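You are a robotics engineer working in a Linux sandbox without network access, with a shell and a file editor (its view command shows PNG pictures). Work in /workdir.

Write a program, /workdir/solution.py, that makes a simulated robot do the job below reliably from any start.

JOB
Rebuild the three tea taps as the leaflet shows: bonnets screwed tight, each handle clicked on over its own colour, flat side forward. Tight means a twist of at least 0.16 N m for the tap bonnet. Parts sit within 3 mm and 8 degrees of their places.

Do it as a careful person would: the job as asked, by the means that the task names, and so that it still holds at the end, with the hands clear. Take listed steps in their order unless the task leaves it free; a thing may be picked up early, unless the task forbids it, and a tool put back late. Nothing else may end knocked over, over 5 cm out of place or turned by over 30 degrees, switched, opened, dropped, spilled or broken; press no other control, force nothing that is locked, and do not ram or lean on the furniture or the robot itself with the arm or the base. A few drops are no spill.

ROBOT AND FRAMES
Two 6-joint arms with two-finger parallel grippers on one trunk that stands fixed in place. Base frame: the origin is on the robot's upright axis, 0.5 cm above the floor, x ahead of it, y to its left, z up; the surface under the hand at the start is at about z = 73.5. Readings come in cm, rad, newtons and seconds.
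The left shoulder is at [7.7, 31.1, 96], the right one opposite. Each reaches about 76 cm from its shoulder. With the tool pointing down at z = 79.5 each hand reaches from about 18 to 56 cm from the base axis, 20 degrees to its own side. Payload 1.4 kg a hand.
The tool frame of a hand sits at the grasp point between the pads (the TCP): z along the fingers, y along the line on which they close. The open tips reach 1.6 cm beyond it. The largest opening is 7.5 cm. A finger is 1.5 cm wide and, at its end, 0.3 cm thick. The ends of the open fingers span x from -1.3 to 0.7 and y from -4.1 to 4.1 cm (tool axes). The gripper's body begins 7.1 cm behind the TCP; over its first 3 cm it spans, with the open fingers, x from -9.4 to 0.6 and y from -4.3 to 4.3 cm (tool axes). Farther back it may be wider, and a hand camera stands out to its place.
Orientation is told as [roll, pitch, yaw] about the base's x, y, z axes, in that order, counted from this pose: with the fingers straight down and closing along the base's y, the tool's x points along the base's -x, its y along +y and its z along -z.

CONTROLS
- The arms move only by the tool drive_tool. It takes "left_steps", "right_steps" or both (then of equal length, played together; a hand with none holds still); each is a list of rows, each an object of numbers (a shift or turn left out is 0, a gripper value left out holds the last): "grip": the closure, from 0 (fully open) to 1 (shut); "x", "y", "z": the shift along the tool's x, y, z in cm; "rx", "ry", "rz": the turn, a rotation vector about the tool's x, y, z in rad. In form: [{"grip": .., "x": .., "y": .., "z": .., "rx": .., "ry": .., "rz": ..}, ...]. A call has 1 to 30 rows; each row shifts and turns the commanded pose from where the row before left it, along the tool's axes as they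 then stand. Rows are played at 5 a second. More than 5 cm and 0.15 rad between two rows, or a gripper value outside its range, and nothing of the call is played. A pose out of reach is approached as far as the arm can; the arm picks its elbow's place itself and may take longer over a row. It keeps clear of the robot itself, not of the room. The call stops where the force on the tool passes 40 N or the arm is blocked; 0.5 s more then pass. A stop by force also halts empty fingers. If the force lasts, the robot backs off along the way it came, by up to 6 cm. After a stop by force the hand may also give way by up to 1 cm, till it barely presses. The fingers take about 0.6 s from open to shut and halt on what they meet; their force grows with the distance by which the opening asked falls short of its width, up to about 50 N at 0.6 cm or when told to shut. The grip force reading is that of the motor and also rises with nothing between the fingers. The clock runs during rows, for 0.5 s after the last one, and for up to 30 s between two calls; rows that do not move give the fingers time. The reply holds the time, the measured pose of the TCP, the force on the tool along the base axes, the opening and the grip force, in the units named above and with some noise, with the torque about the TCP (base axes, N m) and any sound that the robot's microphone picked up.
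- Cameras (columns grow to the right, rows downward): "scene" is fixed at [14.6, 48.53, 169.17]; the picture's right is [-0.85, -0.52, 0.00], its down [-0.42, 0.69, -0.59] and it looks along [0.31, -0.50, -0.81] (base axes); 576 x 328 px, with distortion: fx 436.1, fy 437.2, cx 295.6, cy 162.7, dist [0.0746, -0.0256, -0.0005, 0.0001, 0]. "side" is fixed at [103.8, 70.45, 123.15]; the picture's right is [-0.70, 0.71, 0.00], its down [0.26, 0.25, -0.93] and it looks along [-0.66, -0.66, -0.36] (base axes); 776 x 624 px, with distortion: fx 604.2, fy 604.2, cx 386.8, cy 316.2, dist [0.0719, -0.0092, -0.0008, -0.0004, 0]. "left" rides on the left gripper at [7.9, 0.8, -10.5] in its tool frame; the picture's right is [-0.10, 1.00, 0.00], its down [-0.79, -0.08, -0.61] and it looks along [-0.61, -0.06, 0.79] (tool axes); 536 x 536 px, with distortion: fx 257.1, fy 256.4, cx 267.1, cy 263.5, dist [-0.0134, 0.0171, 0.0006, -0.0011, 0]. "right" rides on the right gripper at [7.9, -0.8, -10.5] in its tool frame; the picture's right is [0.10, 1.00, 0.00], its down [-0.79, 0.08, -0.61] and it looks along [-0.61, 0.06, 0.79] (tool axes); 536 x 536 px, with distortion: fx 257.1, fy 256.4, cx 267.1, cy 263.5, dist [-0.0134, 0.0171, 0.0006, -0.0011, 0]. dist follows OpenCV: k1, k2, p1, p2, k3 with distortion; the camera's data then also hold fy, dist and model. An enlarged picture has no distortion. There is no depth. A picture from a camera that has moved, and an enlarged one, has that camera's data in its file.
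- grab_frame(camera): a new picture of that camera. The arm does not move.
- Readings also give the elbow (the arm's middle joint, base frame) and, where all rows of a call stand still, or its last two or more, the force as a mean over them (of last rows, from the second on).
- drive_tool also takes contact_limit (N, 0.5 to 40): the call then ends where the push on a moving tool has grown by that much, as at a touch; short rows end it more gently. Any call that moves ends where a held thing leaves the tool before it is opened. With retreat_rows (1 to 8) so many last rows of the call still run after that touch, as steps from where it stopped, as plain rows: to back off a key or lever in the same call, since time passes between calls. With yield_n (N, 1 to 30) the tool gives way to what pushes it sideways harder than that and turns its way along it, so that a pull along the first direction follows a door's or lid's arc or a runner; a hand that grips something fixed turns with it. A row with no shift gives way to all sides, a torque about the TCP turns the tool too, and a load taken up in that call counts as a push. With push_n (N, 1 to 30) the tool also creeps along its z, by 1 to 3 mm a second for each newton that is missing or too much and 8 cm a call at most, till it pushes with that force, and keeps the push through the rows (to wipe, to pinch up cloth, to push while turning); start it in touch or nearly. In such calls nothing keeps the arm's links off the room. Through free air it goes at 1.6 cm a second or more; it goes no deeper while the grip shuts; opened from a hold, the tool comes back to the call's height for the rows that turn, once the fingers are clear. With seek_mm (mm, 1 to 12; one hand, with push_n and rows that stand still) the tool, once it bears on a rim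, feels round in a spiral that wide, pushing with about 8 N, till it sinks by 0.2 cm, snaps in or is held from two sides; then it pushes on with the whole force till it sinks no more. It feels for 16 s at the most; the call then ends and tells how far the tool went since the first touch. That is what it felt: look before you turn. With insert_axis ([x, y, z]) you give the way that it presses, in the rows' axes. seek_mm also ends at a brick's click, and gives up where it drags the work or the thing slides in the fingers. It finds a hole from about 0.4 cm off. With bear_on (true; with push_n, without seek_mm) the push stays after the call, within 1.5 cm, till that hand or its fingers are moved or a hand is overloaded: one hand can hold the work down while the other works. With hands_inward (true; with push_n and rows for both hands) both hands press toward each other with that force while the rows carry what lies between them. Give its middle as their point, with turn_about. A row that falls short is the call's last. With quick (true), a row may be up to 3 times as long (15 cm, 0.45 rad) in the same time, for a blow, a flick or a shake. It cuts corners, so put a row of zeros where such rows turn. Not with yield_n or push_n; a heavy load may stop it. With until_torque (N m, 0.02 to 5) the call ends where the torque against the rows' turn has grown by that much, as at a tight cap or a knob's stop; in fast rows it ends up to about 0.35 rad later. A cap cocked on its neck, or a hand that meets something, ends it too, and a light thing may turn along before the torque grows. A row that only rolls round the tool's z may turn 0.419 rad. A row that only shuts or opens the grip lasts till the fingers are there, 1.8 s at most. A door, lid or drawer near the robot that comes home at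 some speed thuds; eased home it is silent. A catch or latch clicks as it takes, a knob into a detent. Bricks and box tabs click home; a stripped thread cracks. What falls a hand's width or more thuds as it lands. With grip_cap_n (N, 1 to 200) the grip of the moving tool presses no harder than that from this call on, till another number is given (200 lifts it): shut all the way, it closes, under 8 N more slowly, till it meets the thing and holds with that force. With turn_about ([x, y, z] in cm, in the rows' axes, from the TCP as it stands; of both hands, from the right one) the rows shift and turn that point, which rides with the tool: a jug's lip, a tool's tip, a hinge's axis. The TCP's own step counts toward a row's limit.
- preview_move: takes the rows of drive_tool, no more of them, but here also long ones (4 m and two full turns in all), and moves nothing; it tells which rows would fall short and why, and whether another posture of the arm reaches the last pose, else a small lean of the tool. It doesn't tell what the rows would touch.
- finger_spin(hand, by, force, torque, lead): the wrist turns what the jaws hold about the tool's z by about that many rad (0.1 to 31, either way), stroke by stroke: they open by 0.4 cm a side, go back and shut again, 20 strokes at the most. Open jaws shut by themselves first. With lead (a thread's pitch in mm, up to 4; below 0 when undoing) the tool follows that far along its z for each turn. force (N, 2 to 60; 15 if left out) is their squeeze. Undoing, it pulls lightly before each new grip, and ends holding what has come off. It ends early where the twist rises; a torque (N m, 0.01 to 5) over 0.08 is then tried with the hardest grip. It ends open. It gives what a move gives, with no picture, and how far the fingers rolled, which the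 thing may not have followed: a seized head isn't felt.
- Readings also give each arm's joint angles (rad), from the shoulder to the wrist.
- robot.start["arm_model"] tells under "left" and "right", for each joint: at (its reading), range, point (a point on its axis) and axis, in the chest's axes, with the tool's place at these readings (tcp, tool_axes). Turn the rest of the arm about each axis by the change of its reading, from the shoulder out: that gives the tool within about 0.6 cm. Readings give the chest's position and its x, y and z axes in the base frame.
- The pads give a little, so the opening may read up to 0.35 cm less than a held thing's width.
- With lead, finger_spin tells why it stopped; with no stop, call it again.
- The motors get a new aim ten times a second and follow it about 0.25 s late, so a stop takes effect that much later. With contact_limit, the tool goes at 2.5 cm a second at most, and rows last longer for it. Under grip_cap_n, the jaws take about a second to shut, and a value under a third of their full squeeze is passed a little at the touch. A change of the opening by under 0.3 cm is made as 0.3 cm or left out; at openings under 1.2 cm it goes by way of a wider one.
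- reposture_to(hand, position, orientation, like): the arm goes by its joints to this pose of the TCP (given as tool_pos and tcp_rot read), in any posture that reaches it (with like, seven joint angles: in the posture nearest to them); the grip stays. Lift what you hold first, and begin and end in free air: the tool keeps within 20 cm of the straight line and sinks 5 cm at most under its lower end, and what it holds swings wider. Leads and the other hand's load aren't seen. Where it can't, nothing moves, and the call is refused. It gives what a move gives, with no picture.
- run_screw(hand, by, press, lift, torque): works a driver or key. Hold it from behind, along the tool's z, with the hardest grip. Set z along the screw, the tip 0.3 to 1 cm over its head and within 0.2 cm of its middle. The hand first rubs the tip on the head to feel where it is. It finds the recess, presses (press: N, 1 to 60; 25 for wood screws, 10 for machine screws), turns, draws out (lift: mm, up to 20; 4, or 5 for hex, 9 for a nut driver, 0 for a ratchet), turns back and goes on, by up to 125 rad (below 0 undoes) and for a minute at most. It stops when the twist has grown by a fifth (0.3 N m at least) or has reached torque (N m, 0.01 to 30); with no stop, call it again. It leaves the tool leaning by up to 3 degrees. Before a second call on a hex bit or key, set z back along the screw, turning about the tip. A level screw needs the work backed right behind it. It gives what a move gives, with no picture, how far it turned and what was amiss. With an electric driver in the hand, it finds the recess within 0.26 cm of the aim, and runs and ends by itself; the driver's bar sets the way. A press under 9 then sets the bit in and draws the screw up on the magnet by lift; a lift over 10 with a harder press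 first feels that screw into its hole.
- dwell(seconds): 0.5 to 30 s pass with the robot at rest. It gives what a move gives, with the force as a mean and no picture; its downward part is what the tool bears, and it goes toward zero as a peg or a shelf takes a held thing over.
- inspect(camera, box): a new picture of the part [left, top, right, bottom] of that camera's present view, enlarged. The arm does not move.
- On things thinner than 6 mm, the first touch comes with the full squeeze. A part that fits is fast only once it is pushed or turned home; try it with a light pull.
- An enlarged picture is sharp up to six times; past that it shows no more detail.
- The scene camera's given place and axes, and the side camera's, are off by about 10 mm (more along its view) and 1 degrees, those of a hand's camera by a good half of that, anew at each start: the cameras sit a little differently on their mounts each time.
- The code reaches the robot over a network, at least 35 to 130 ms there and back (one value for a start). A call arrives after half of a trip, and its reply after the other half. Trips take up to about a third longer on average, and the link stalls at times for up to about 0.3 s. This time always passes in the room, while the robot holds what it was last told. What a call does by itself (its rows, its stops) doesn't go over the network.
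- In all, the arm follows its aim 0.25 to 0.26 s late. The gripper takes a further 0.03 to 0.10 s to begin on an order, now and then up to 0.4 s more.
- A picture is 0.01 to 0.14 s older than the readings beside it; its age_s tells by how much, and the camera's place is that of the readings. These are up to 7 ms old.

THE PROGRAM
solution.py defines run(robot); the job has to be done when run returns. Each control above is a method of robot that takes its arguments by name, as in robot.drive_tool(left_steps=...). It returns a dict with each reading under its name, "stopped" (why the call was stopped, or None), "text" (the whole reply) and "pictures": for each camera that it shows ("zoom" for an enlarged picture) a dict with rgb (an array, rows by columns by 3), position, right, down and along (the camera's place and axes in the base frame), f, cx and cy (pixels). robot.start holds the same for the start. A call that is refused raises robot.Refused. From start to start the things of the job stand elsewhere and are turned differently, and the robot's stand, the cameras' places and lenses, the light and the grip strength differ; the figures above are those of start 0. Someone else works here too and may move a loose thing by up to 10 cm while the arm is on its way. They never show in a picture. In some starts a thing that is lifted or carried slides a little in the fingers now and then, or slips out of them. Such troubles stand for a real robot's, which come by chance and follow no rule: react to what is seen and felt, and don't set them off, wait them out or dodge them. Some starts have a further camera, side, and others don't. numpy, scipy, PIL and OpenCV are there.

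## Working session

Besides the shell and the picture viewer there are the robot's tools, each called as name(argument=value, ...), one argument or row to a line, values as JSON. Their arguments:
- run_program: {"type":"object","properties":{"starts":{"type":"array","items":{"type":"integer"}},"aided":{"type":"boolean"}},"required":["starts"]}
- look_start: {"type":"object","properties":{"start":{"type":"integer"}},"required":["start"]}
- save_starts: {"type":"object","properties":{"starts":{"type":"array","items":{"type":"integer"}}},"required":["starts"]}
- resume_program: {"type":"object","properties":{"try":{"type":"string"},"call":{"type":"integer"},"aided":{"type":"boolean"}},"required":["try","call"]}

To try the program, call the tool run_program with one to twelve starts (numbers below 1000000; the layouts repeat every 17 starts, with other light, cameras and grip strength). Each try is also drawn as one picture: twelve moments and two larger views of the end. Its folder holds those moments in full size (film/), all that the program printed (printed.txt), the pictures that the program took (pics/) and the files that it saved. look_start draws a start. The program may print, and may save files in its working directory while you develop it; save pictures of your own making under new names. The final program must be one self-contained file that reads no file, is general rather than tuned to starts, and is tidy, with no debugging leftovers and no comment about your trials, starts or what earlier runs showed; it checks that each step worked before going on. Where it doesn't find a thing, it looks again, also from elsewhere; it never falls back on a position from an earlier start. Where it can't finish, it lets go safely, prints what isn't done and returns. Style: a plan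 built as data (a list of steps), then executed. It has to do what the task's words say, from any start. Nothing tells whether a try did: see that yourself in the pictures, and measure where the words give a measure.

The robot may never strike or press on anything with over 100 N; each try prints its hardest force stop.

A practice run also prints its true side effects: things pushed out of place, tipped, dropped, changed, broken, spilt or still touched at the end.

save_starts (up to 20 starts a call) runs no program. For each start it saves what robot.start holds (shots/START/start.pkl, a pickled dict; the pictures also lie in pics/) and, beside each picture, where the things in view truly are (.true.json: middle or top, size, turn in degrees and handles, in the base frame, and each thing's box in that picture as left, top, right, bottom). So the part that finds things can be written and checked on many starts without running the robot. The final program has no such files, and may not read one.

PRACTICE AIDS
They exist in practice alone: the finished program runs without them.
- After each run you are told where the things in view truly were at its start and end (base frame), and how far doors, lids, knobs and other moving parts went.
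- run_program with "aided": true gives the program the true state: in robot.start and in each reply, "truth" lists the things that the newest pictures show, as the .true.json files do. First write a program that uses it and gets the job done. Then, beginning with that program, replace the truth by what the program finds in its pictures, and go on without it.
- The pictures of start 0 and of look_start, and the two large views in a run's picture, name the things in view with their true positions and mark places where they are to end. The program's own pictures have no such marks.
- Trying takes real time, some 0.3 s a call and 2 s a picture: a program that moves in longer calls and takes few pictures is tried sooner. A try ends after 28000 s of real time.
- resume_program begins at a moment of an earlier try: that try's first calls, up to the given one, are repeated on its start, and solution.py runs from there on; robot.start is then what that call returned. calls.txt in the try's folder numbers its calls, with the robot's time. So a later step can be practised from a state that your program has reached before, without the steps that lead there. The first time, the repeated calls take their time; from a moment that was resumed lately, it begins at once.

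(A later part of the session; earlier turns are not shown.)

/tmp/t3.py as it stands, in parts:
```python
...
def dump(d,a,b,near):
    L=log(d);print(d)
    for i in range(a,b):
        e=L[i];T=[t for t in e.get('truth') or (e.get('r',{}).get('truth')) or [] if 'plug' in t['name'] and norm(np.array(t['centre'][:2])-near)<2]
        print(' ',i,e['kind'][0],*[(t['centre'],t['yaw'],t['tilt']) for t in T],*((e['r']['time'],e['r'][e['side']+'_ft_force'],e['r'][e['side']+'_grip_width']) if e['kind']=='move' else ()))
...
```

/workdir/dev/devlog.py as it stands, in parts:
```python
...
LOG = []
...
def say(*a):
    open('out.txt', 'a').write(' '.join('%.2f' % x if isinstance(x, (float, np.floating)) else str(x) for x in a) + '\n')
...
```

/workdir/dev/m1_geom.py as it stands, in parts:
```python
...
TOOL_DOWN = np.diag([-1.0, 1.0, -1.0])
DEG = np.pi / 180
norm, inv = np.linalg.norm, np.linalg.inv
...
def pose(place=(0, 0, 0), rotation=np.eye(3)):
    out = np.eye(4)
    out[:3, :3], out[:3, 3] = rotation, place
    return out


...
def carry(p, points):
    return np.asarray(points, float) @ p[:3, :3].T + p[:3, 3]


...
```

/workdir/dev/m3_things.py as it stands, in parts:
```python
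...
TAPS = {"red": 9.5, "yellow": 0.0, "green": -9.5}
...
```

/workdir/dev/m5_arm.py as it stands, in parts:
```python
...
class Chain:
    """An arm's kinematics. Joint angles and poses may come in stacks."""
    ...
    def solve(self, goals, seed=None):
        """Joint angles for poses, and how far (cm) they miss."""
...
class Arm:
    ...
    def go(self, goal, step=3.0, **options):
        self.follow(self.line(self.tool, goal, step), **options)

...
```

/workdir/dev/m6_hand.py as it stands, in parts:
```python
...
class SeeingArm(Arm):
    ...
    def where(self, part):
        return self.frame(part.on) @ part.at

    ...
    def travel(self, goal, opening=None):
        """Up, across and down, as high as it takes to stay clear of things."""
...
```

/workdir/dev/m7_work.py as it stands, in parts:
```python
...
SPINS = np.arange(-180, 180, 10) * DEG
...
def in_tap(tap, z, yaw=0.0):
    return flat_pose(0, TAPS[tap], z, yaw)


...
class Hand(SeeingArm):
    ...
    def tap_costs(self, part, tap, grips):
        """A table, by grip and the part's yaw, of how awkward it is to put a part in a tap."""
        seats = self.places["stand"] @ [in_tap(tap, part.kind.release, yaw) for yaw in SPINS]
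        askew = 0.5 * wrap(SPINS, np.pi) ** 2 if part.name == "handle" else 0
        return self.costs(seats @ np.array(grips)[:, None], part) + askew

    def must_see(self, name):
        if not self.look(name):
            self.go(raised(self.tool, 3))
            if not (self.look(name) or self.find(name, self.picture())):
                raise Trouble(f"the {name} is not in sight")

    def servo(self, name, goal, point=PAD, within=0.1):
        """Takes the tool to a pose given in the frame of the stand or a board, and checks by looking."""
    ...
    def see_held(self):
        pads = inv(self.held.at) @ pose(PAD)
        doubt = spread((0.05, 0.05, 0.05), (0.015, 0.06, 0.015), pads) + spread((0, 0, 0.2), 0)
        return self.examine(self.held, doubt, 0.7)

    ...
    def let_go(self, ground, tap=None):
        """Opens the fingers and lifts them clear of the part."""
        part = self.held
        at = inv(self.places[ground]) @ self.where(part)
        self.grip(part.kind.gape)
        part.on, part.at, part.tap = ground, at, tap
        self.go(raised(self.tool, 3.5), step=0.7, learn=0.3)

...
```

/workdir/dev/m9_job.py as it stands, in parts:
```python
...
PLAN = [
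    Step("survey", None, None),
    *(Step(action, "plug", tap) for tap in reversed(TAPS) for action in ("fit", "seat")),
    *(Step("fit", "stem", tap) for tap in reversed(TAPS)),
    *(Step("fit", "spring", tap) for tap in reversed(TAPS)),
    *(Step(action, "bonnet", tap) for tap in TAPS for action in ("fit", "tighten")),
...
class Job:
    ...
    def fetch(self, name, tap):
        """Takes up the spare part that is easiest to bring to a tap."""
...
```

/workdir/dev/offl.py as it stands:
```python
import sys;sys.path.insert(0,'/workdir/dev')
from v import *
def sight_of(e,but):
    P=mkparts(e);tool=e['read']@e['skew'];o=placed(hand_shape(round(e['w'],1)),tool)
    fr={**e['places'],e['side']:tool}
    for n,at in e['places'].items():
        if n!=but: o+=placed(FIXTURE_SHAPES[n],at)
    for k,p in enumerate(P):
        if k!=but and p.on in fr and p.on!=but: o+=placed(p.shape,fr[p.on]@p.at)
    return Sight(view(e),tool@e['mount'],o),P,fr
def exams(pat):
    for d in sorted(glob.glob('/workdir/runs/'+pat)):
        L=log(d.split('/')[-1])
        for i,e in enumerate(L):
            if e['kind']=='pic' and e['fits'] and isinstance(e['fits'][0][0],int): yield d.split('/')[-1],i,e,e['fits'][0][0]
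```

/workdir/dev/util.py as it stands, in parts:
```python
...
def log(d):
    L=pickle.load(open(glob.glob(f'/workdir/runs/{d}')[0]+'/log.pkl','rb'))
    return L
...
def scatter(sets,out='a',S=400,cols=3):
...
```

```bash
cd /workdir; grep -hE '^(P |STEP|TROU|Trace|\[|   !!)' runs/014*/out.txt | tr -d ',[]' | sed 's/\.0 / /g; s/^P  push/|/; s/^P  cage/|c/; s/^P //; s/STEP . call [0-9]* fit/@/; s/attempt 0//; s/\(\.[0-9]\)0 /\1 /g' | tr '\n' ' ' | tr '@' '\n'
```

```text
STEP 0 call 0 survey None None  
 plug green  lowered 0.59 2.06 9.2 -134 1 open 2.47 9.2 -134 1 |c 9.2 -134 1 |c 9.2 -134 1 |c 9.2 -134 1 |c 9.2 -134 1 |c 9.2 -134 1 |c 9.2 -134 1 END 9.2 -134 1 
 plug yellow  lowered 0.66 2.02 9.2 -133 0  seek -0.07 -0.04  8.82 9.0 -132 2  None 'the left tool went since the first touch: 0 -0.02 -0.27' END 9.0 -132 2 
 plug red  lowered 1.09 1.97 9.8 -111 0 | 0 9.66 4 9.8 -111 0 | 2 9.63 6 9.8 -111 0 | 4 9.61 8 9.8 -111 0 | 6 9.55 10 9.8 -111 0 | 8 9.45 13 9.8 -111 0 | 10 9.42 15 9.8 -111 0 | 12 9.4 17 9.8 -111 0 | 14 9.38 18 9.8 -111 0 END 9.1 -110 7 
 stem green  | 0 11.96 0 9.2 -134 1 | 0 11.56 0 9.2 -134 1 | 0 11.2 1 9.2 -134 1 | 0 11.16 7 9.2 -134 1 | 2 11.12 7 9.2 -134 1 | 4 11.07 8 9.2 -134 1 | 6 10.96 10 9.2 -134 0 | 5 10.99 10 9.2 -134 0 | 7 10.94 11 9.2 -134 0 | 9 10.85 14 9.1 -134 0 | 11 10.45 13 8.8 -134 0 | 10 10.04 11 8.3 -134 0 | 9 9.97 13 8.2 -134 0 | 11 9.65 13 8.0 -134 0 | 10 9.44 12 7.7 -134 0 | 9 9.42 12 7.7 -134 0 | 11 9.04 13 7.4 -134 0 | 10 8.97 13 7.2 -134 0 END 7.2 -134 0 
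 stem yellow  | 0 6.29 0 9.0 -132 2 END 9.0 -132 2 
 stem red  TROUBLE 353 the fingers missed the stem STEP 0 call 0 survey None None  
 plug green  lowered 0.68 2.05 9.3 -104 0 open 2.47 9.3 -104 0 |c 9.3 -104 0 |c 9.3 -104 0 |c 9.3 -104 0 |c 9.3 -104 0 |c 9.3 -103 0 |c 9.3 -103 0 END 9.3 -103 0 
 plug yellow  TROUBLE 53 the plug is not where it was 
 plug red  lowered 0.48 1.98 9.3 -123 0 | 0 8.97 2 9.3 -123 0 | 0 8.96 0 9.3 -123 0 | 2 8.93 2 9.3 -123 0 | 4 8.86 7 9.3 -123 0 | 6 8.82 8 9.3 -123 0 | 8 8.78 11 9.3 -123 0 | 10 8.71 10 9.3 -123 0 | 12 8.64 13 9.3 -123 0 | 14 8.43 13 9.1 -123 0 END 9.1 -123 0 
 stem green  | 0 12.06 2 9.3 -103 0 | 0 12.05 0 9.3 -103 0 | 2 11.24 2 9.3 -103 2 | 1 11.16 2 9.3 -103 2 | 3 10.98 5 9.2 -103 0 | 2 10.99 3 9.2 -103 0 | 4 10.99 5 9.2 -103 0 | 6 10.92 8 9.2 -103 0 | 8 10.76 10 9.2 -103 1 | 7 10.77 8 9.2 -103 1 | 9 10.71 10 9.2 -103 0 | 11 10.3 11 8.8 -103 0 | 10 10.04 11 8.6 -103 0 | 9 10.01 10 8.6 -103 0 | 11 9.46 11 8.0 -103 0 | 10 9.24 10 7.8 -103 0 | 9 9.18 11 7.6 -103 0 | 11 8.84 12 7.4 -103 0 END 7.3 -103 0 
 stem red  | 0 12.55 0 9.1 -123 0 | 2 11.73 0 9.1 -123 0 | 1 11.54 4 9.1 -123 1 | 0 11.57 5 9.1 -123 1 | 2 11.49 6 9.1 -123 1 | 4 11.45 7 9.1 -123 1 | 6 11.37 10 9.1 -123 2 | 8 11.01 12 8.9 -123 11 | 7 10.96 10 8.9 -123 11 | 9 10.85 15 8.9 -123 13 | 8 10.83 11 8.9 -123 13 | 10 10.75 13 8.8 -122 14 | 12 10.66 15 8.8 -122 15 | 14 10.49 17 8.8 -122 18 | 13 10.48 18 8.8 -122 18 | 15 10.41 19 8.8 -122 18 END 8.8 -122 17 STEP 0 call 0 survey None None  
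 plug green  lowered 0.65 2.0 9.2 -117 0 open 2.5 9.2 -117 0 |c 9.2 -117 0 |c 9.2 -117 1 |c 9.2 -117 1 |c 9.2 -117 1 |c 9.2 -118 1 |c 9.2 -118 1 END 9.2 -118 1 
 plug yellow  lowered 0.61 1.95 9.2 -116 0  seek  0.02 -0.09  8.77 9.0 -115 1  None 'the left tool went since the first touch: -0.01 -0.02 -0.3' END 9.0 -115 1 
 plug red  lowered 1.15 1.95 9.8 -116 2 | 0 9.75 4 9.8 -116 2 | 2 9.71 4 9.8 -117 2 | 4 9.72 6 9.8 -117 2 | 6 9.68 10 9.8 -117 2 | 8 9.64 12 9.8 -117 2 | 10 9.64 12 9.8 -117 2 | 12 9.61 14 9.8 -117 2 | 14 9.58 16 9.8 -117 2 END 9.8 -117 0 
 stem green  TROUBLE 226 the fingers missed the stem 
 stem yellow  END 0 0 0 
 stem red  | 0 11.84 1 8.8 -108 27 | 0 11.77 6 8.8 -108 27 | 2 11.74 6 8.8 -108 26 | 4 11.67 8 8.8 -108 25 | 6 10.71 5 8.3 -111 7 | 5 10.6 7 8.2 -112 11 | 4 10.59 5 8.2 -112 11 | 6 10.55 9 8.2 -112 11 | 8 10.54 9 8.2 -112 11 | 10 10.47 11 8.2 -112 11 | 12 10.42 14 8.2 -112 11 | 14 10.34 15 8.2 -112 11 | 16 10.29 16 8.2 -112 11 END 8.2 -112 11 STEP 0 call 0 survey None None  
 plug green  lowered 0.55 2.15 9.2 -97 1 open 2.55 9.2 -97 2 |c 9.2 -97 2 |c 9.2 -97 2 |c 9.2 -97 2 |c 9.2 -97 2 |c 9.2 -97 1 |c 9.2 -97 1 END 9.2 -97 1 
 plug yellow  lowered 0.68 1.9 9.3 -98 0  seek -0.01  0.03  8.94 9.1 -102 2  None 'the left tool went since the first touch: 0 0 -0.21' END 9.1 -102 2 
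 plug red  lowered 0.47 1.86 9.2 -106 0 | 0 9.07 2 9.2 -106 0 | 2 9.04 4 9.2 -106 0 | 4 8.96 7 9.2 -106 0 | 6 8.82 7 9.1 -106 0 | 5 8.83 7 9.1 -106 0 | 7 8.75 12 9.1 -106 0 | 9 8.72 14 9.1 -106 0 | 11 8.67 14 9.1 -106 0 | 13 8.63 15 9.1 -106 0 END 9.1 -106 0 
 stem green  END 9.2 -97 1 
 stem yellow     !! 270 363.1 stopped in row 3 (left hand): the force on the tool passed its limit at 40 N (the readings are from after the stop); the commanded pose is now the measured one None | 0 12.24 0 9.1 -102 2 | 0 12.24 0 9.1 -102 2 | 2 11.48 0 9.1 -103 2 | 1 11.17 0 9.1 -103 2 | 0 11.03 4 9.1 -103 2 | 0 10.98 6 9.1 -103 2 | 2 10.96 4 9.1 -103 2 | 4 10.87 7 9.1 -103 1 | 6 10.77 9 9.0 -103 0 | 5 10.78 9 9.0 -103 0 | 7 10.73 10 9.0 -103 0 | 9 10.69 12 9.0 -103 1 | 11 10.62 13 9.0 -103 1 | 13 10.41 13 8.9 -103 1 | 12 10.28 13 8.8 -103 1 | 11 10.2 13 8.7 -103 1 | 13 10.15 13 8.7 -103 1 | 15 9.51 14 8.1 -103 0 | 14 8.84 13 7.4 -103 0 END 7.4 -103 0 
 stem red  | 0 12.32 0 9.1 -106 2 | 2 11.73 0 9.1 -106 2 | 1 11.67 0 9.1 -106 2 | 3 11.16 1 9.1 -106 2 | 2 11.01 3 9.0 -106 1 | 1 11.01 5 9.0 -106 0 | 3 10.93 6 9.0 -106 0 | 5 10.88 8 9.0 -106 0 | 7 10.8 7 9.0 -106 0 | 9 10.55 10 8.8 -106 0 | 8 10.52 9 8.7 -106 0 | 10 10.02 10 8.3 -106 0 | 9 9.74 8 7.9 -106 0 | 8 9.51 8 7.7 -106 0 | 7 9.5 8 7.7 -106 0 | 9 9.21 9 7.4 -106 0 | 8 9.02 8 7.3 -106 0 | 7 9.06 7 7.3 -106 0 | 9 8.91 8 7.1 -106 0 END 7.1 -106 0 
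```

```bash
cd /workdir && cp dev/x4.py dev/old/x4_stem.py && cat > dev/x4.py <<'EOF'
PLAN[:] = [s for s in PLAN if s.action == 'survey' or (s.action == 'fit' and s.part in('plug',))]
ATTEMPTS = 1
def dev_scene(job): pass
Z0 = []
def tr(spot):
    T = [t for t in LOG[-1]['r'].get('truth') or [] if 'plug' in t['name']]
    T = [t for t in T if norm(spot - t['centre']) < 5]
    if not T: return 0, 0, 0
    t = T[0]
    return t['centre'][2] - Z0[0], int(t['yaw']), t['tilt']
def fit(self, name, tap):
    if not Z0: Z0.append(next(t['centre'][2] for t in self.robot.start['truth'] if 'plug' in t['name']) - 1.2)
    for p in self.parts[:3]: p.kind = p.kind._replace(squeeze={'green': 20, 'yellow': 8, 'red': 2}[tap], hold=1.6)
    hand = self.fetch(name, tap); part = hand.held; kind = part.kind
    yaw = SPINS[hand.tap_costs(part, tap, [inv(part.at)]).argmin()] - 20 * DEG
    goal = lambda z, a=0: in_tap(tap, z, yaw + a) @ inv(part.at)
    G = lambda z, a=0: hand.places['stand'] @ goal(z, a)
    hand.travel(G(9.7 + 3))
    hand.must_see("stand"); hand.see_held()
    hand.servo("stand", goal(9.7 + 0.45), part.at[:3, 3])
    hand.see_held()
    spot = carry(hand.places['stand'], (0, TAPS[tap], 9))
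    for k in range(32):
        a = max(k - 15, 0) * 3 * DEG
        hand.go(G(9.75, a), step=0.3, learn=0.3)
        hand.go(G(9.55, a), step=0.1, learn=0.2)
        up = tr(spot)[0]
        hand.go(G(8.85, a), step=0.15)
        say('K', k, hand.opening, *(inv(hand.places['stand'] @ in_tap(tap, 0)) @ hand.where(part))[:3, 3], hand.force[2], up, *tr(spot))
    hand.see_held()
    hand.let_go('stand', tap); say('P END', *tr(spot)); part.at = in_tap(tap, kind.seat)
Job.fit = fit
EOF
python3 dev/build.py x4.py
```

```text
(no output)
```

run_program(
  starts=[0,5,6],
  aided=true,
)

```text
start 0: the program ran to its end; ended at 539 s after 385 calls; force stops 0; side effects: none; picture: runs/015_start0/film.png
truly, at the start (base frame, cm): rubber seat plug middle [45.0, 25.1, 75.7], turned -89.0 degrees; white stem middle [51.0, 25.2, 76.3], turned -89.0 degrees; steel spring middle [57.0, 25.2, 75.7], turned -89.0 degrees; rubber seat plug middle [45.1, 19.6, 75.7], turned -89.0 degrees; white stem middle [51.1, 19.7, 76.3], turned -89.0 degrees; steel spring middle [57.1, 19.7, 75.7], turned -89.0 degrees; rubber seat plug middle [45.1, 14.1, 75.7], turned -89.0 degrees; white stem middle [51.1, 14.2, 76.3], turned -89.0 degrees; steel spring middle [57.1, 14.2, 75.7], turned -89.0 degrees; tap bonnet middle [50.8, -27.1, 75.8], turned -61.0 degrees; red tap handle middle [61.7, -27.3, 77.5], turned -61.0 degrees; tap bonnet middle [53.4, -31.9, 75.8], turned -61.0 degrees; yellow tap handle middle [64.4, -32.1, 77.5], turned -61.0 degrees; tap bonnet middle [56.0, -36.7, 75.8], turned -61.0 degrees; green tap handle middle [59.1, -22.5, 77.5], turned -61.0 degrees; kitchen roll middle [60.6, 46.2, 85.0], turned -91.0 degrees
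truly, at the end (base frame, cm): rubber seat plug middle [50.3, -3.6, 83.4], turned -97.0 degrees; white stem middle [51.0, 25.2, 76.3], turned -89.0 degrees; steel spring middle [57.0, 25.2, 75.7], turned -89.0 degrees; rubber seat plug middle [50.4, 5.8, 83.6], turned -71.0 degrees; white stem middle [51.1, 19.7, 76.3], turned -89.0 degrees; steel spring middle [57.1, 19.7, 75.7], turned -89.0 degrees; rubber seat plug middle [50.2, -13.2, 83.7], turned -84.0 degrees; white stem middle [51.1, 14.2, 76.3], turned -89.0 degrees; steel spring middle [57.1, 14.2, 75.7], turned -89.0 degrees; tap bonnet middle [50.8, -27.1, 75.8], turned -61.0 degrees; red tap handle middle [61.7, -27.3, 77.5], turned -61.0 degrees; tap bonnet middle [53.4, -31.9, 75.8], turned -61.0 degrees; yellow tap handle middle [64.4, -32.1, 77.5], turned -61.0 degrees; tap bonnet middle [56.0, -36.7, 75.8], turned -61.0 degrees; green tap handle middle [59.1, -22.5, 77.5], turned -61.0 degrees; blue drain board middle [51.1, 19.7, 74.1], turned -89.0 degrees
Not done: 0

start 5: the program ran to its end; ended at 523 s after 386 calls; force stops 0; side effects: none; picture: runs/015_start5/film.png
truly, at the start (base frame, cm): rubber seat plug middle [47.5, 31.9, 76.7], turned -85.0 degrees; white stem middle [53.5, 32.4, 77.3], turned -85.0 degrees; steel spring middle [59.5, 33.0, 76.7], turned -85.0 degrees; rubber seat plug middle [48.1, 26.4, 76.7], turned -85.0 degrees; white stem middle [54.0, 27.0, 77.3], turned -85.0 degrees; steel spring middle [60.0, 27.6, 76.7], turned -85.0 degrees; rubber seat plug middle [48.6, 20.9, 76.7], turned -85.0 degrees; white stem middle [54.6, 21.5, 77.3], turned -85.0 degrees; steel spring middle [60.5, 22.1, 76.7], turned -85.0 degrees;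 tap bonnet middle [42.3, -24.4, 76.8], turned -100.0 degrees; red tap handle middle [50.8, -31.4, 78.5], turned -100.0 degrees; tap bonnet middle [41.4, -29.8, 76.8], turned -100.0 degrees; yellow tap handle middle [49.8, -36.8, 78.5], turned -100.0 degrees; tap bonnet middle [40.5, -35.2, 76.8], turned -100.0 degrees; green tap handle middle [51.7, -26.0, 78.5], turned -100.0 degrees; kitchen roll middle [55.3, 48.6, 86.0], turned -87.0 degrees
truly, at the end (base frame, cm): rubber seat plug middle [48.3, 7.6, 83.8], turned -87.0 degrees; white stem middle [53.5, 32.4, 77.3], turned -85.0 degrees; steel spring middle [59.5, 33.0, 76.7], turned -85.0 degrees; rubber seat plug middle [48.8, -1.8, 84.2], turned -85.0 degrees; white stem middle [54.0, 27.0, 77.3], turned -85.0 degrees; steel spring middle [60.0, 27.6, 76.7], turned -85.0 degrees; rubber seat plug middle [49.3, -11.4, 83.3], turned -88.0 degrees; white stem middle [54.6, 21.5, 77.3], turned -85.0 degrees; steel spring middle [60.5, 22.1, 76.7], turned -85.0 degrees; tap bonnet middle [42.3, -24.4, 76.8], turned -100.0 degrees; red tap handle middle [50.8, -31.4, 78.5], turned -100.0 degrees; tap bonnet middle [41.4, -29.8, 76.8], turned -100.0 degrees; yellow tap handle middle [49.8, -36.8, 78.5], turned -100.0 degrees; tap bonnet middle [40.5, -35.2, 76.8], turned -100.0 degrees; green tap handle middle [51.7, -26.0, 78.5], turned -100.0 degrees; blue peg board middle [46.3, -30.6, 75.4], turned -100.0 degrees
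Not done: 0

start 6: the program ran to its end; ended at 530 s after 395 calls; force stops 0; side effects: none; picture: runs/015_start6/film.png
truly, at the start (base frame, cm): rubber seat plug middle [38.6, 32.7, 76.7], turned -70.0 degrees; white stem middle [44.3, 34.7, 77.3], turned -70.0 degrees; steel spring middle [49.9, 36.7, 76.7], turned -70.0 degrees; rubber seat plug middle [40.4, 27.5, 76.7], turned -70.0 degrees; white stem middle [46.1, 29.5, 77.3], turned -70.0 degrees; steel spring middle [51.7, 31.5, 76.7], turned -70.0 degrees; rubber seat plug middle [42.3, 22.3, 76.7], turned -70.0 degrees; white stem middle [47.9, 24.3, 77.3], turned -70.0 degrees; steel spring middle [53.6, 26.4, 76.7], turned -70.0 degrees; tap bonnet middle [44.8, -21.1, 76.8], turned -93.0 degrees; red tap handle middle [54.0, -27.0, 78.5], turned -93.0 degrees; tap bonnet middle [44.5, -26.6, 76.8], turned -93.0 degrees; yellow tap handle middle [53.8, -32.5, 78.5], turned -93.0 degrees; tap bonnet middle [44.3, -32.1, 76.8], turned -93.0 degrees; green tap handle middle [54.3, -21.5, 78.5], turned -93.0 degrees; kitchen roll middle [55.3, 50.3, 86.0], turned -87.0 degrees
truly, at the end (base frame, cm): rubber seat plug middle [48.2, 9.4, 84.7], turned -107.0 degrees; white stem middle [44.3, 34.7, 77.3], turned -70.0 degrees; steel spring middle [49.9, 36.7, 76.7], turned -70.0 degrees; rubber seat plug middle [48.5, -0.1, 84.3], turned -78.0 degrees; white stem middle [46.1, 29.5, 77.3], turned -70.0 degrees; steel spring middle [51.7, 31.5, 76.7], turned -70.0 degrees; rubber seat plug middle [49.1, -9.6, 84.3], turned -63.0 degrees; white stem middle [47.9, 24.3, 77.3], turned -70.0 degrees; steel spring middle [53.6, 26.4, 76.7], turned -70.0 degrees; tap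 bonnet middle [44.8, -21.1, 76.8], turned -93.0 degrees; red tap handle middle [54.0, -27.0, 78.5], turned -93.0 degrees; tap bonnet middle [44.5, -26.6, 76.8], turned -93.0 degrees; yellow tap handle middle [53.8, -32.5, 78.5], turned -93.0 degrees; tap bonnet middle [44.3, -32.1, 76.8], turned -93.0 degrees; green tap handle middle [54.3, -21.5, 78.5], turned -93.0 degrees; blue drain board middle [46.1, 29.5, 75.1], turned -70.0 degrees
Not done: 0
```

```bash
cd /workdir; cat > /tmp/k.py <<'EOF'
import sys;sys.path.insert(0,'/workdir/dev')
from util import *
S=[]
for d in sorted(glob.glob('/workdir/runs/'+sys.argv[1])):
    for b in open(d+'/out.txt').read().split('STEP')[2:]:
        K=np.array([[float(x) for x in l.split()[1:]] for l in b.split('\n') if l[:2]=='K '])
        print(d[14:],b.split()[5],[l for l in b.split('\n') if 'TROUB' in l or 'P END' in l])
        if not len(K): continue
        print('  w',K[0,1],K[-1,1],'yaw',K[0,8],K[-1,8],'tilt',K[:,9].max());print('  up',' '.join('%d'%round(10*z) for z in K[:,6]));print('  dn',' '.join('%d'%round(10*z) for z in K[:,7]))
        S.append(([K[(K[:,7]>9.15)&(K[:,7]<9.35),2:4],K[K[:,7]<9.15,2:4],K[K[:,7]>9.35,2:4]],.4))
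scatter(S,S=300)
EOF
python3 /tmp/k.py '015*'
```

```text
015_start0 green ['P END 9.20 -84 4']
  w 2.06 2.03 yaw -131.0 -84.0 tilt 1.0
  up 94 94 94 97 92 98 96 95 93 92 92 105 102 98 99 98 97 96 95 95 96 95 98 95 96 97 96 96 95 94 96 95
  dn 91 92 93 92 92 92 92 92 92 92 92 94 94 93 92 93 93 93 92 92 92 93 92 93 92 92 93 92 94 93 93 92
015_start0 yellow ['P END 8.90 -97 33']
  w 2.14 2.14 yaw -140.0 -91.0 tilt 6.0
  up 95 93 93 98 96 100 99 99 95 98 99 96 96 94 98 98 96 101 99 97 99 99 97 98 96 98 96 96 96 97 100 98
  dn 93 93 93 93 93 92 94 92 92 92 92 93 94 93 95 93 93 92 92 92 92 92 92 92 92 93 94 93 95 95 92 97
015_start0 red ['P END 9.10 -71 12']
  w 2.06 2.06 yaw -119.0 -71.0 tilt 8.0
  up 95 98 97 96 97 96 96 96 98 98 98 94 94 93 95 93 94 95 91 91 91 92 102 97 97 97 98 97 96 98 97 95
  dn 93 93 94 92 94 96 94 94 95 95 92 93 92 92 92 93 92 91 91 91 91 91 97 96 97 96 97 96 95 98 97 93
015_start5 green ['P END 7.80 -88 8']
  w 1.98 1.92 yaw -137.0 -88.0 tilt 4.0
  up 95 92 92 95 94 94 92 96 96 92 96 97 97 95 97 98 97 92 92 92 104 99 95 100 102 98 100 98 99 99 98 100
  dn 94 91 90 92 93 92 92 94 93 92 95 94 92 96 95 93 92 92 91 91 96 96 96 96 95 96 94 95 95 95 94 97
015_start5 yellow ['P END 8.70 -85 22']
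  w 2.08 2.08 yaw -136.0 -85.0 tilt 6.0
  up 97 96 98 95 98 94 95 93 95 98 95 96 101 95 98 97 99 99 96 99 98 97 98 97 94 98 99 99 96 96 101 97
  dn 90 92 94 93 91 93 94 93 95 97 93 95 94 94 95 93 94 94 94 92 93 93 92 92 93 93 96 94 94 94 97 93
015_start5 red ['P END 8.30 -87 7']
  w 2.18 2.18 yaw -137.0 -89.0 tilt 7.0
  up 98 93 93 97 96 98 98 95 97 98 98 96 96 96 99 98 96 98 95 99 98 96 96 98 97 98 99 98 99 96 98 97
  dn 92 93 93 93 91 92 90 93 92 92 92 92 92 92 92 91 92 93 93 91 92 92 93 92 92 92 92 92 93 93 92 94
015_start6 green ['P END 8.80 -63 23']
  w 2.03 1.99 yaw -117.0 -63.0 tilt 9.0
  up 95 100 96 92 101 96 99 98 96 97 96 98 97 97 95 95 98 98 96 92 96 96 98 96 97 96 97 96 96 98 96 97
  dn 92 90 92 92 92 92 92 92 92 92 92 92 92 92 92 91 92 91 91 91 92 93 92 91 91 91 92 93 91 92 94 93
015_start6 yellow ['P END 8.80 -78 23']
  w 2.11 1.99 yaw -118.0 -77.0 tilt 5.0
  up 96 93 93 101 100 100 98 97 98 97 98 98 92 92 92 92 92 92 92 99 98 97 98 98 96 97 97 96 93 96 95 96
  dn 92 93 93 98 94 93 94 93 93 92 93 92 92 92 92 92 92 92 92 97 95 93 96 97 96 95 94 94 93 94 94 93
015_start6 red ['P END 9.20 -107 136']
  w 2.15 2.11 yaw -126.0 -93.0 tilt 99.0
  up 97 93 97 98 92 96 96 97 97 91 91 97 100 95 96 97 95 95 96 93 95 95 97 97 94 95 98 98 102 102 99 102
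  dn 92 93 92 92 92 92 92 92 91 91 91 91 91 91 90 91 90 90 90 91 90 90 92 93 91 95 96 93 96 99 98 98
```

View /workdir/tmp/a.png

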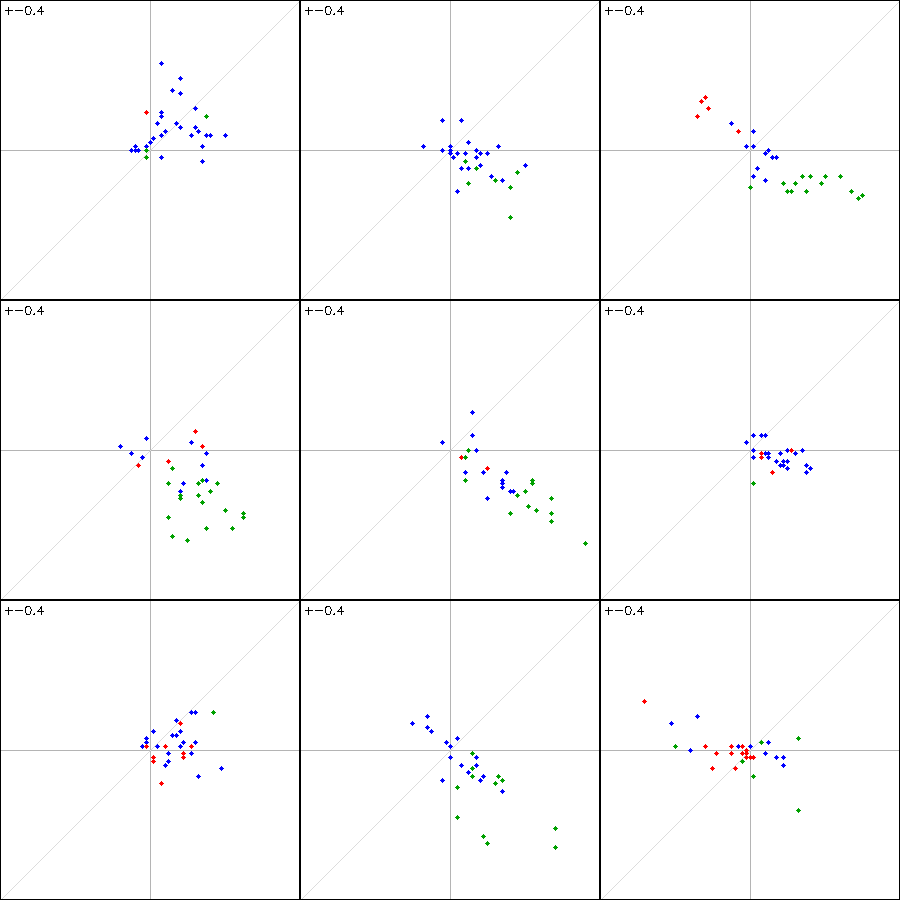

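```bash
cd /workdir && f(){ sed -n "/^STEP $2 /,/^STEP/p" runs/$1/out.txt | grep -v 'P  push' | cut -c1-170 | tr -d ',[]' | tr -s ' ' | head -$3; }; f 014_start5 4 22; f 014_start6 4 26;  f 014_start2 5 28; grep -h -B6 'P lowered 1' runs/014*/out.txt | grep -E 'examine|lower ' | tr -d ',[]' | tr -s ' '
```

```text
STEP 4 call 178 fit stem green attempt 0
 FETCH left 4 43. -10. 0.41
 look 179 drain board 0.65 446 shift 0.47 0.25 -0.36 1.14 -0.07 0.33
 look 186 drain board 0.66 484 shift -0.02 0.03 -0. -0.07 -0.05 0.01
 servo miss -0.36 -0.02 1.05
 look 193 drain board 0.66 481 shift -0. 0. 0.01 -0.02 0. -0. 
 servo miss -0.38 0.06 1.02
 look 200 drain board 0.67 482 shift 0.01 -0.01 -0.01 0.03 0.02 0.01
 servo miss -0.43 -0.01 0.99
 examine 201 stem drain board 0.80 190 moved -0.03 0. 0.02 0.02 0.08 0. TRUE 54.0 27.0 77.3 tilt 0 yaw -85.0 d 0.5 0.1 -1. 
 look 209 drain board 0.66 462 shift -0.01 0.02 -0.02 -0.01 0.03 0.09
 servo miss -0.26 -0.02 1.33
 look 216 drain board 0.67 466 shift -0.02 -0.04 0.01 0.02 -0.03 -0.1 
 servo miss -0.18 -0.04 1.33
 look 223 drain board 0.66 461 shift 0.02 -0.01 -0.01 -0.04 0.01 0.01
 servo miss -0.11 -0.04 1.33
 closed 225 1.74 0.83 0. -1.42
TROUBLE 226 the fingers missed the stem
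STEP 5 call 227 fit stem yellow attempt 0
STEP 4 call 165 fit stem green attempt 0
 FETCH left 5 33. -30. 0.50
 look 166 drain board 0.68 454 shift 0.14 -0.33 0.38 0.68 -0.33 0.24
 look 173 drain board 0.68 460 shift 0.01 0. 0.07 -0.11 0. 0.02
 servo miss 0.32 -0.06 0.87
 look 180 drain board 0.68 458 shift 0.01 0.01 0.03 0.05 -0.03 -0.03
 servo miss 0.3 -0.01 0.78
 look 187 drain board 0.67 453 shift -0.01 0.01 0.01 -0.04 -0.05 0.06
 servo miss 0.25 -0. 0.75
 examine 188 stem drain board 0.81 180 moved -0.01 -0.02 0.01 0.14 0.08 0. TRUE 47.9 24.3 77.3 tilt 0 yaw -70.0 d 0.3 -0.2 0.4
 look 196 drain board 0.68 443 shift -0. -0.01 -0.07 0.02 0.02 0.05
 servo miss 0.32 -0.09 0.72
 look 203 drain board 0.69 442 shift 0.01 -0.04 0.03 0.03 -0.02 -0.07
 servo miss 0.34 -0.1 0.76
 look 210 drain board 0.69 439 shift -0. 0.01 -0.01 0.03 0.04 0.05
 servo miss 0.33 -0.07 0.74
 closed 212 0.68 -0.39 0.08 -1.08
 look 213 drain board 0.63 437 shift 0. 0. -0.11 0.03 0.07 0.07
 examine 214 stem left 0.68 39 moved 0.01 -0. 0.03 -0.13 0.42 0. TRUE 48.0 24.3 77.3 tilt 0 yaw -71.0 d 0.2 -0.3 0.3
 look 218 stand 0.66 601 shift 0.06 -0.28 0.61 -4.31 -1.28 -0.28
 examine 219 stem left 0.66 119 moved -0.01 -0.01 0. 0.8 -0.42 0.29 TRUE 48.9 -5.3 87.4 tilt 21 yaw 12.0 d -0.1 -1. 0.8
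 look 226 stand 0.67 509 shift 0.04 0.17 -0.15 -0. 0.09 0.18
 servo miss 2.29 -2.51 3.76
 look 233 stand 0.67 540 shift -0.15 -0.13 -0.05 -0.01 0.1 -0.14
 servo miss 1.97 -2.74 2.85
 look 240 stand 0.67 509 shift 0.09 0.01 0.03 0. -0.16 0.03
STEP 5 call 222 fit stem yellow attempt 0
 FETCH left 3 38. 0. 0.33
 look 224 drain board 0.64 360 shift 0.1 -0.09 -0.07 0.27 0.06 0.23
 look 231 drain board 0.62 355 shift -0.01 -0. 0.07 0.01 -0.06 0. 
 servo miss 0.39 -0.11 1.33
 look 238 drain board 0.61 354 shift -0. 0.03 -0.01 0.06 0.01 -0. 
 servo miss 0.56 -0.05 1.33
 look 245 drain board 0.63 354 shift -0.02 -0.05 -0.01 -0.11 0. -0.02
 servo miss 0.52 -0.06 1.22
 examine 246 stem drain board 0.78 190 moved -0.04 0.01 0.03 0.14 0.05 -0. TRUE 51.9 28.4 76.5 tilt 0 yaw -91.0 d 0.2 0. -0.3
 look 254 drain board 0.62 373 shift 0.04 0.02 -0.03 0.12 0.1 0.02
 servo miss 0.37 -0.02 0.75
 look 261 drain board 0.62 374 shift -0. -0.01 -0.01 -0.04 -0.03 -0.12
 servo miss 0.29 -0.04 0.68
 look 268 drain board 0.62 372 shift 0. 0.03 -0.02 0.04 0. 0.09
 servo miss 0.27 -0. 0.69
 closed 270 0.70 -0.27 0. -1.1 
 look 271 drain board 0.64 353 shift 0.29 -0. 0. 0.1 0.04 -0.63
 examine 272 stem left 0.77 38 moved -0. 0. -0.02 -0.1 0. 0.01 TRUE 52.2 28.4 76.5 tilt 0 yaw -92.0 d 0.2 0. -0.4
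 look 276 stand 0.63 480 shift 0.07 0.1 0.08 1.79 0.35 0.54
 examine 277 stem left 0.69 123 moved -0. -0.01 0.01 0.73 -0.24 0.24 TRUE 50.8 -2.1 85.9 tilt 27 yaw -12.0 d 0.2 0.3 -0.1
 look 284 stand 0.63 510 shift 0.08 0.13 0.03 0.08 -0.01 0.25
 servo miss 0.04 -3.78 4.8 
 look 291 stand 0.61 522 shift 0.02 0.08 0.06 -0.03 -0.16 0.08
 servo miss -0.22 -3.83 5.3 
 look 298 stand 0.65 513 shift 0.04 0.02 -0.12 0.11 0.12 0.03
 servo miss -0.44 -3.68 3.64
 examine 299 stem left 0.69 122 moved 0. 0. -0. -0.27 0.13 -0.1 TRUE 51.1 -2.1 84.0 tilt 26 yaw -12.0 d 0.4 0.5 -0.2
 examine 157 plug left 0.43 204 moved -0. 0. 0.01 -0.06 -0.18 -0.42 TRUE 51.2 3.1 84.7 tilt 0 yaw -111.0 d 0.3 0.1 -0.2
 lower 158 0 -0.12 -0.03 1.04 -4.2 2.9 4.8 1.97
 lower 159 0 -0.11 -0.02 1.1 0.2 -0.8 5.8 1.97
 lower 160 1.50 -0.12 -0.02 1.02 -1.1 -0.7 8.2 1.97
 examine 162 plug left 0.23 295 moved 0.15 -0. 0.36 0.07 -2.4 -0.36 TRUE 49.3 7.1 85.4 tilt 2 yaw -116.0 d -0.1 0.7 -0.1
 lower 163 0 0.53 -0.23 1.18 0.8 0.6 2.8 1.95
 lower 164 0 0.52 -0.23 1.17 0.9 0.2 5.5 1.95
 lower 165 1.50 0.52 -0.23 1.17 1.1 -1.5 7.5 1.95
```

```bash
cd /workdir
cat dev/lag.py; cat > /tmp/l.py <<'EOF'
import sys;sys.path.insert(0,'/workdir/dev')
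from util import *
from m5_arm import *
D=[]
for d in sorted(glob.glob('/workdir/runs/01[123]_*')):
    L=log(d[14:]);st=pickle.loads(pickle.load(open(d+'/snaps.pkl','rb'))[0])[3]
    for side in('left','right'):
        c=Chain(st,side);M=[e for e in L if e['kind']=='move' and e['side']==side]
        if len(M)<60: continue
        rd=np.array([pose(e['r'][side+'_tool_pos'],Rotation.from_euler('xyz',e['r'][side+'_tcp_rot']).as_matrix()@TOOL_DOWN) for e in M])
        q=c.solve(rd)[0];a=c.solve(np.array([e['aim'] for e in M]))[0]
        D.append((d[14:],side,q,a,np.array([e['sag'] for e in M]),np.array([e['r'][side+'_ft_force'] for e in M]),np.array([e['r'][side+'_grip_width'] for e in M])))
pickle.dump(D,open('/workdir/tmp/lagdata.pkl','wb'))
for n,side,q,a,sag,F,w in D:
    dq=np.diff(q,axis=0);e=(a-q)[1:];free=(abs(F[1:,2])<2.5)&(abs(e[:,1])<.04)
    out=[]
    for j in range(6):
        m=free&(abs(dq[:,j])>.003)&(abs(dq).max(1)<.2);A=np.c_[np.ones(m.sum()),np.sign(dq[m,j])];y=e[m,j]*1e3;W=np.ones(len(y))
        for _ in range(8): x=np.linalg.lstsq(A*W[:,None],y*W,rcond=None)[0];r=y-A@x;W=1/np.sqrt(1+(r/4)**2)
        out.append('%5.1f %4.1f %3.1f'%(*x,1.48*np.median(abs(r))))
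    print(n[:3],n[9:].ljust(2),side[0],' | '.join(out))
EOF
OMP_NUM_THREADS=1 python3 /tmp/l.py
```

```text
import sys;sys.path.insert(0,'/workdir/dev')
from offl import *
import m5_arm as A
import re
D=[]
for d in sorted(glob.glob('/workdir/runs/'+sys.argv[1])):
    L=log(d.split('/')[-1]);st=pickle.loads(pickle.load(open(d+'/snaps.pkl','rb'))[0])[3]
    busy=set()
    for l in open(d+'/out.txt'):
        w=l.split()
        if w and w[0] in('lower','tw','push','wig'): busy|={int(w[1]),int(w[1])+1}
    for side in('left','right'):
        C=A.Chain(st,side);M=[(i,e) for i,e in enumerate(L) if e['kind']=='move' and e['side']==side]
        q=np.array([e['q'] for i,e in M]);qa=C.solve(np.array([e['aim'] for i,e in M]))[0];sag=np.array([e['sag'] for i,e in M])
        ok=np.array([i not in busy for i,e in M])[1:];dq=np.diff(q,axis=0)*1e3;e=(qa-q)[1:]*1e3
        if ok.sum()<60: continue
        D.append((d,side,q,qa,sag,ok,[i for i,e in M]))
        o=[]
        for j in range(6):
            p,m=e[ok&(dq[:,j]>1.5),j],e[ok&(dq[:,j]<-1.5),j]
            o.append('%4.1f/%5.1f(%.1f)'%((np.median(p)-np.median(m))/2,(np.median(p)+np.median(m))/2,(p.std()+m.std())/2))
        print(d[-7:],side[0],ok.sum(),' '.join(o))
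pickle.dump(D,open('/workdir/tmp/lag.pkl','wb'))
011 0  l  -1.2  1.8 3.2 |  -0.9 14.3 3.7 |   2.0  6.7 8.6 |  -4.0  6.7 8.8 |   0.5  3.8 5.1 |  -0.6  3.6 2.5
011 0  r   2.0  1.2 5.0 |  -0.4 14.1 4.8 |   2.7  4.9 9.4 |  -4.6  5.7 8.1 |   2.0  4.3 4.4 |   3.0  3.4 4.5
011 1  l  -2.9  0.3 3.3 |  -0.0 14.1 3.5 |   1.8  6.6 6.5 |  -2.4  6.4 6.9 |  -1.7  4.6 3.9 |  -2.3  3.9 2.0
011 1  r   1.0  2.2 3.9 |  -1.8 12.8 4.8 |   2.6  7.7 10.1 |  -1.8  5.6 6.3 |  -0.3  5.2 7.0 |  -0.5  2.8 3.2
011 12 l   1.5  1.9 2.2 |   1.3 15.7 4.8 |  -5.9  5.6 8.1 |   1.7  7.9 7.6 |   1.7  4.2 2.8 |   0.6  2.8 1.5
011 12 r   0.3 -0.0 1.2 |  -3.5 13.1 3.7 |   7.5  7.2 7.1 |  -5.8  4.1 8.5 |   1.4  3.3 2.6 |  -0.0  2.9 1.0
011 15 l   1.2  2.3 3.2 |   0.5 14.2 3.4 |  -1.1  7.0 8.0 |  -4.2  6.7 7.3 |   0.6  4.0 4.6 |   1.0  2.8 2.5
011 15 r   1.3  2.2 4.6 |  -2.1 14.7 7.5 |   1.3  6.1 10.7 |  -0.5  6.2 7.6 |   3.6  4.2 3.6 |   0.7  3.1 3.7
011 3  l  -0.6  2.0 3.1 |  -1.1 12.1 3.5 |  -4.8  8.5 5.7 |   2.9  4.9 8.3 |  -0.5  3.8 4.8 |  -2.0  2.5 4.1
011 3  r   4.5 -2.1 3.1 |   1.0 13.0 4.5 |  -1.1  5.4 5.3 |  -1.6  4.4 4.6 |  -0.4  2.8 4.2 |  -0.1  2.1 1.3
011 34 l  -2.2  0.4 3.4 |  -1.1 12.4 4.9 |  -0.5  7.8 6.8 |  -0.5  5.3 5.9 |   0.6  3.8 3.3 |   0.2  3.8 4.1
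011 34 r  -0.7  0.7 3.0 |  -3.5 13.4 5.2 |  -1.3  7.2 7.4 |   3.4  7.4 8.2 |  -1.2  4.1 3.4 |  -2.9  1.9 4.4
012 4  l   1.8  3.3 1.5 |  -3.3 14.0 1.6 |  -3.1  6.0 6.3 |   3.2  6.4 5.6 |   2.5  6.1 1.1 |   0.3  5.4 2.1
012 5  l  -1.2  2.1 1.4 |  -1.4 14.0 3.4 |   7.5  6.6 9.2 |  -7.0  9.4 5.1 |  -4.3  2.4 4.4 |  -0.2  5.6 0.0
013 2  r  -3.2  2.6 1.0 |   0.8 16.1 3.0 |  -2.9  8.0 6.0 |   4.7  4.2 8.6 |  -2.2  0.8 7.7 |  -7.3 10.2 3.2
013 5  l   3.1  4.3 3.1 |  -2.4 14.3 3.5 |   1.7  4.8 6.0 |  -7.2  3.6 6.7 |   3.3  6.6 5.0 |   7.8  7.7 4.8
013 6  l  -1.4  1.4 1.7 |  -0.8 13.0 3.9 |  -2.7  4.3 4.5 |   1.0  6.8 5.7 |   3.5  6.8 5.2 |   6.6  9.1 3.4
013 6  r  -3.6  1.2 0.8 |   1.1 14.2 4.2 |   0.6 10.3 4.4 |   0.9  8.4 10.4 |  -7.7  5.6 3.3 |  -6.5  7.8 2.6
```

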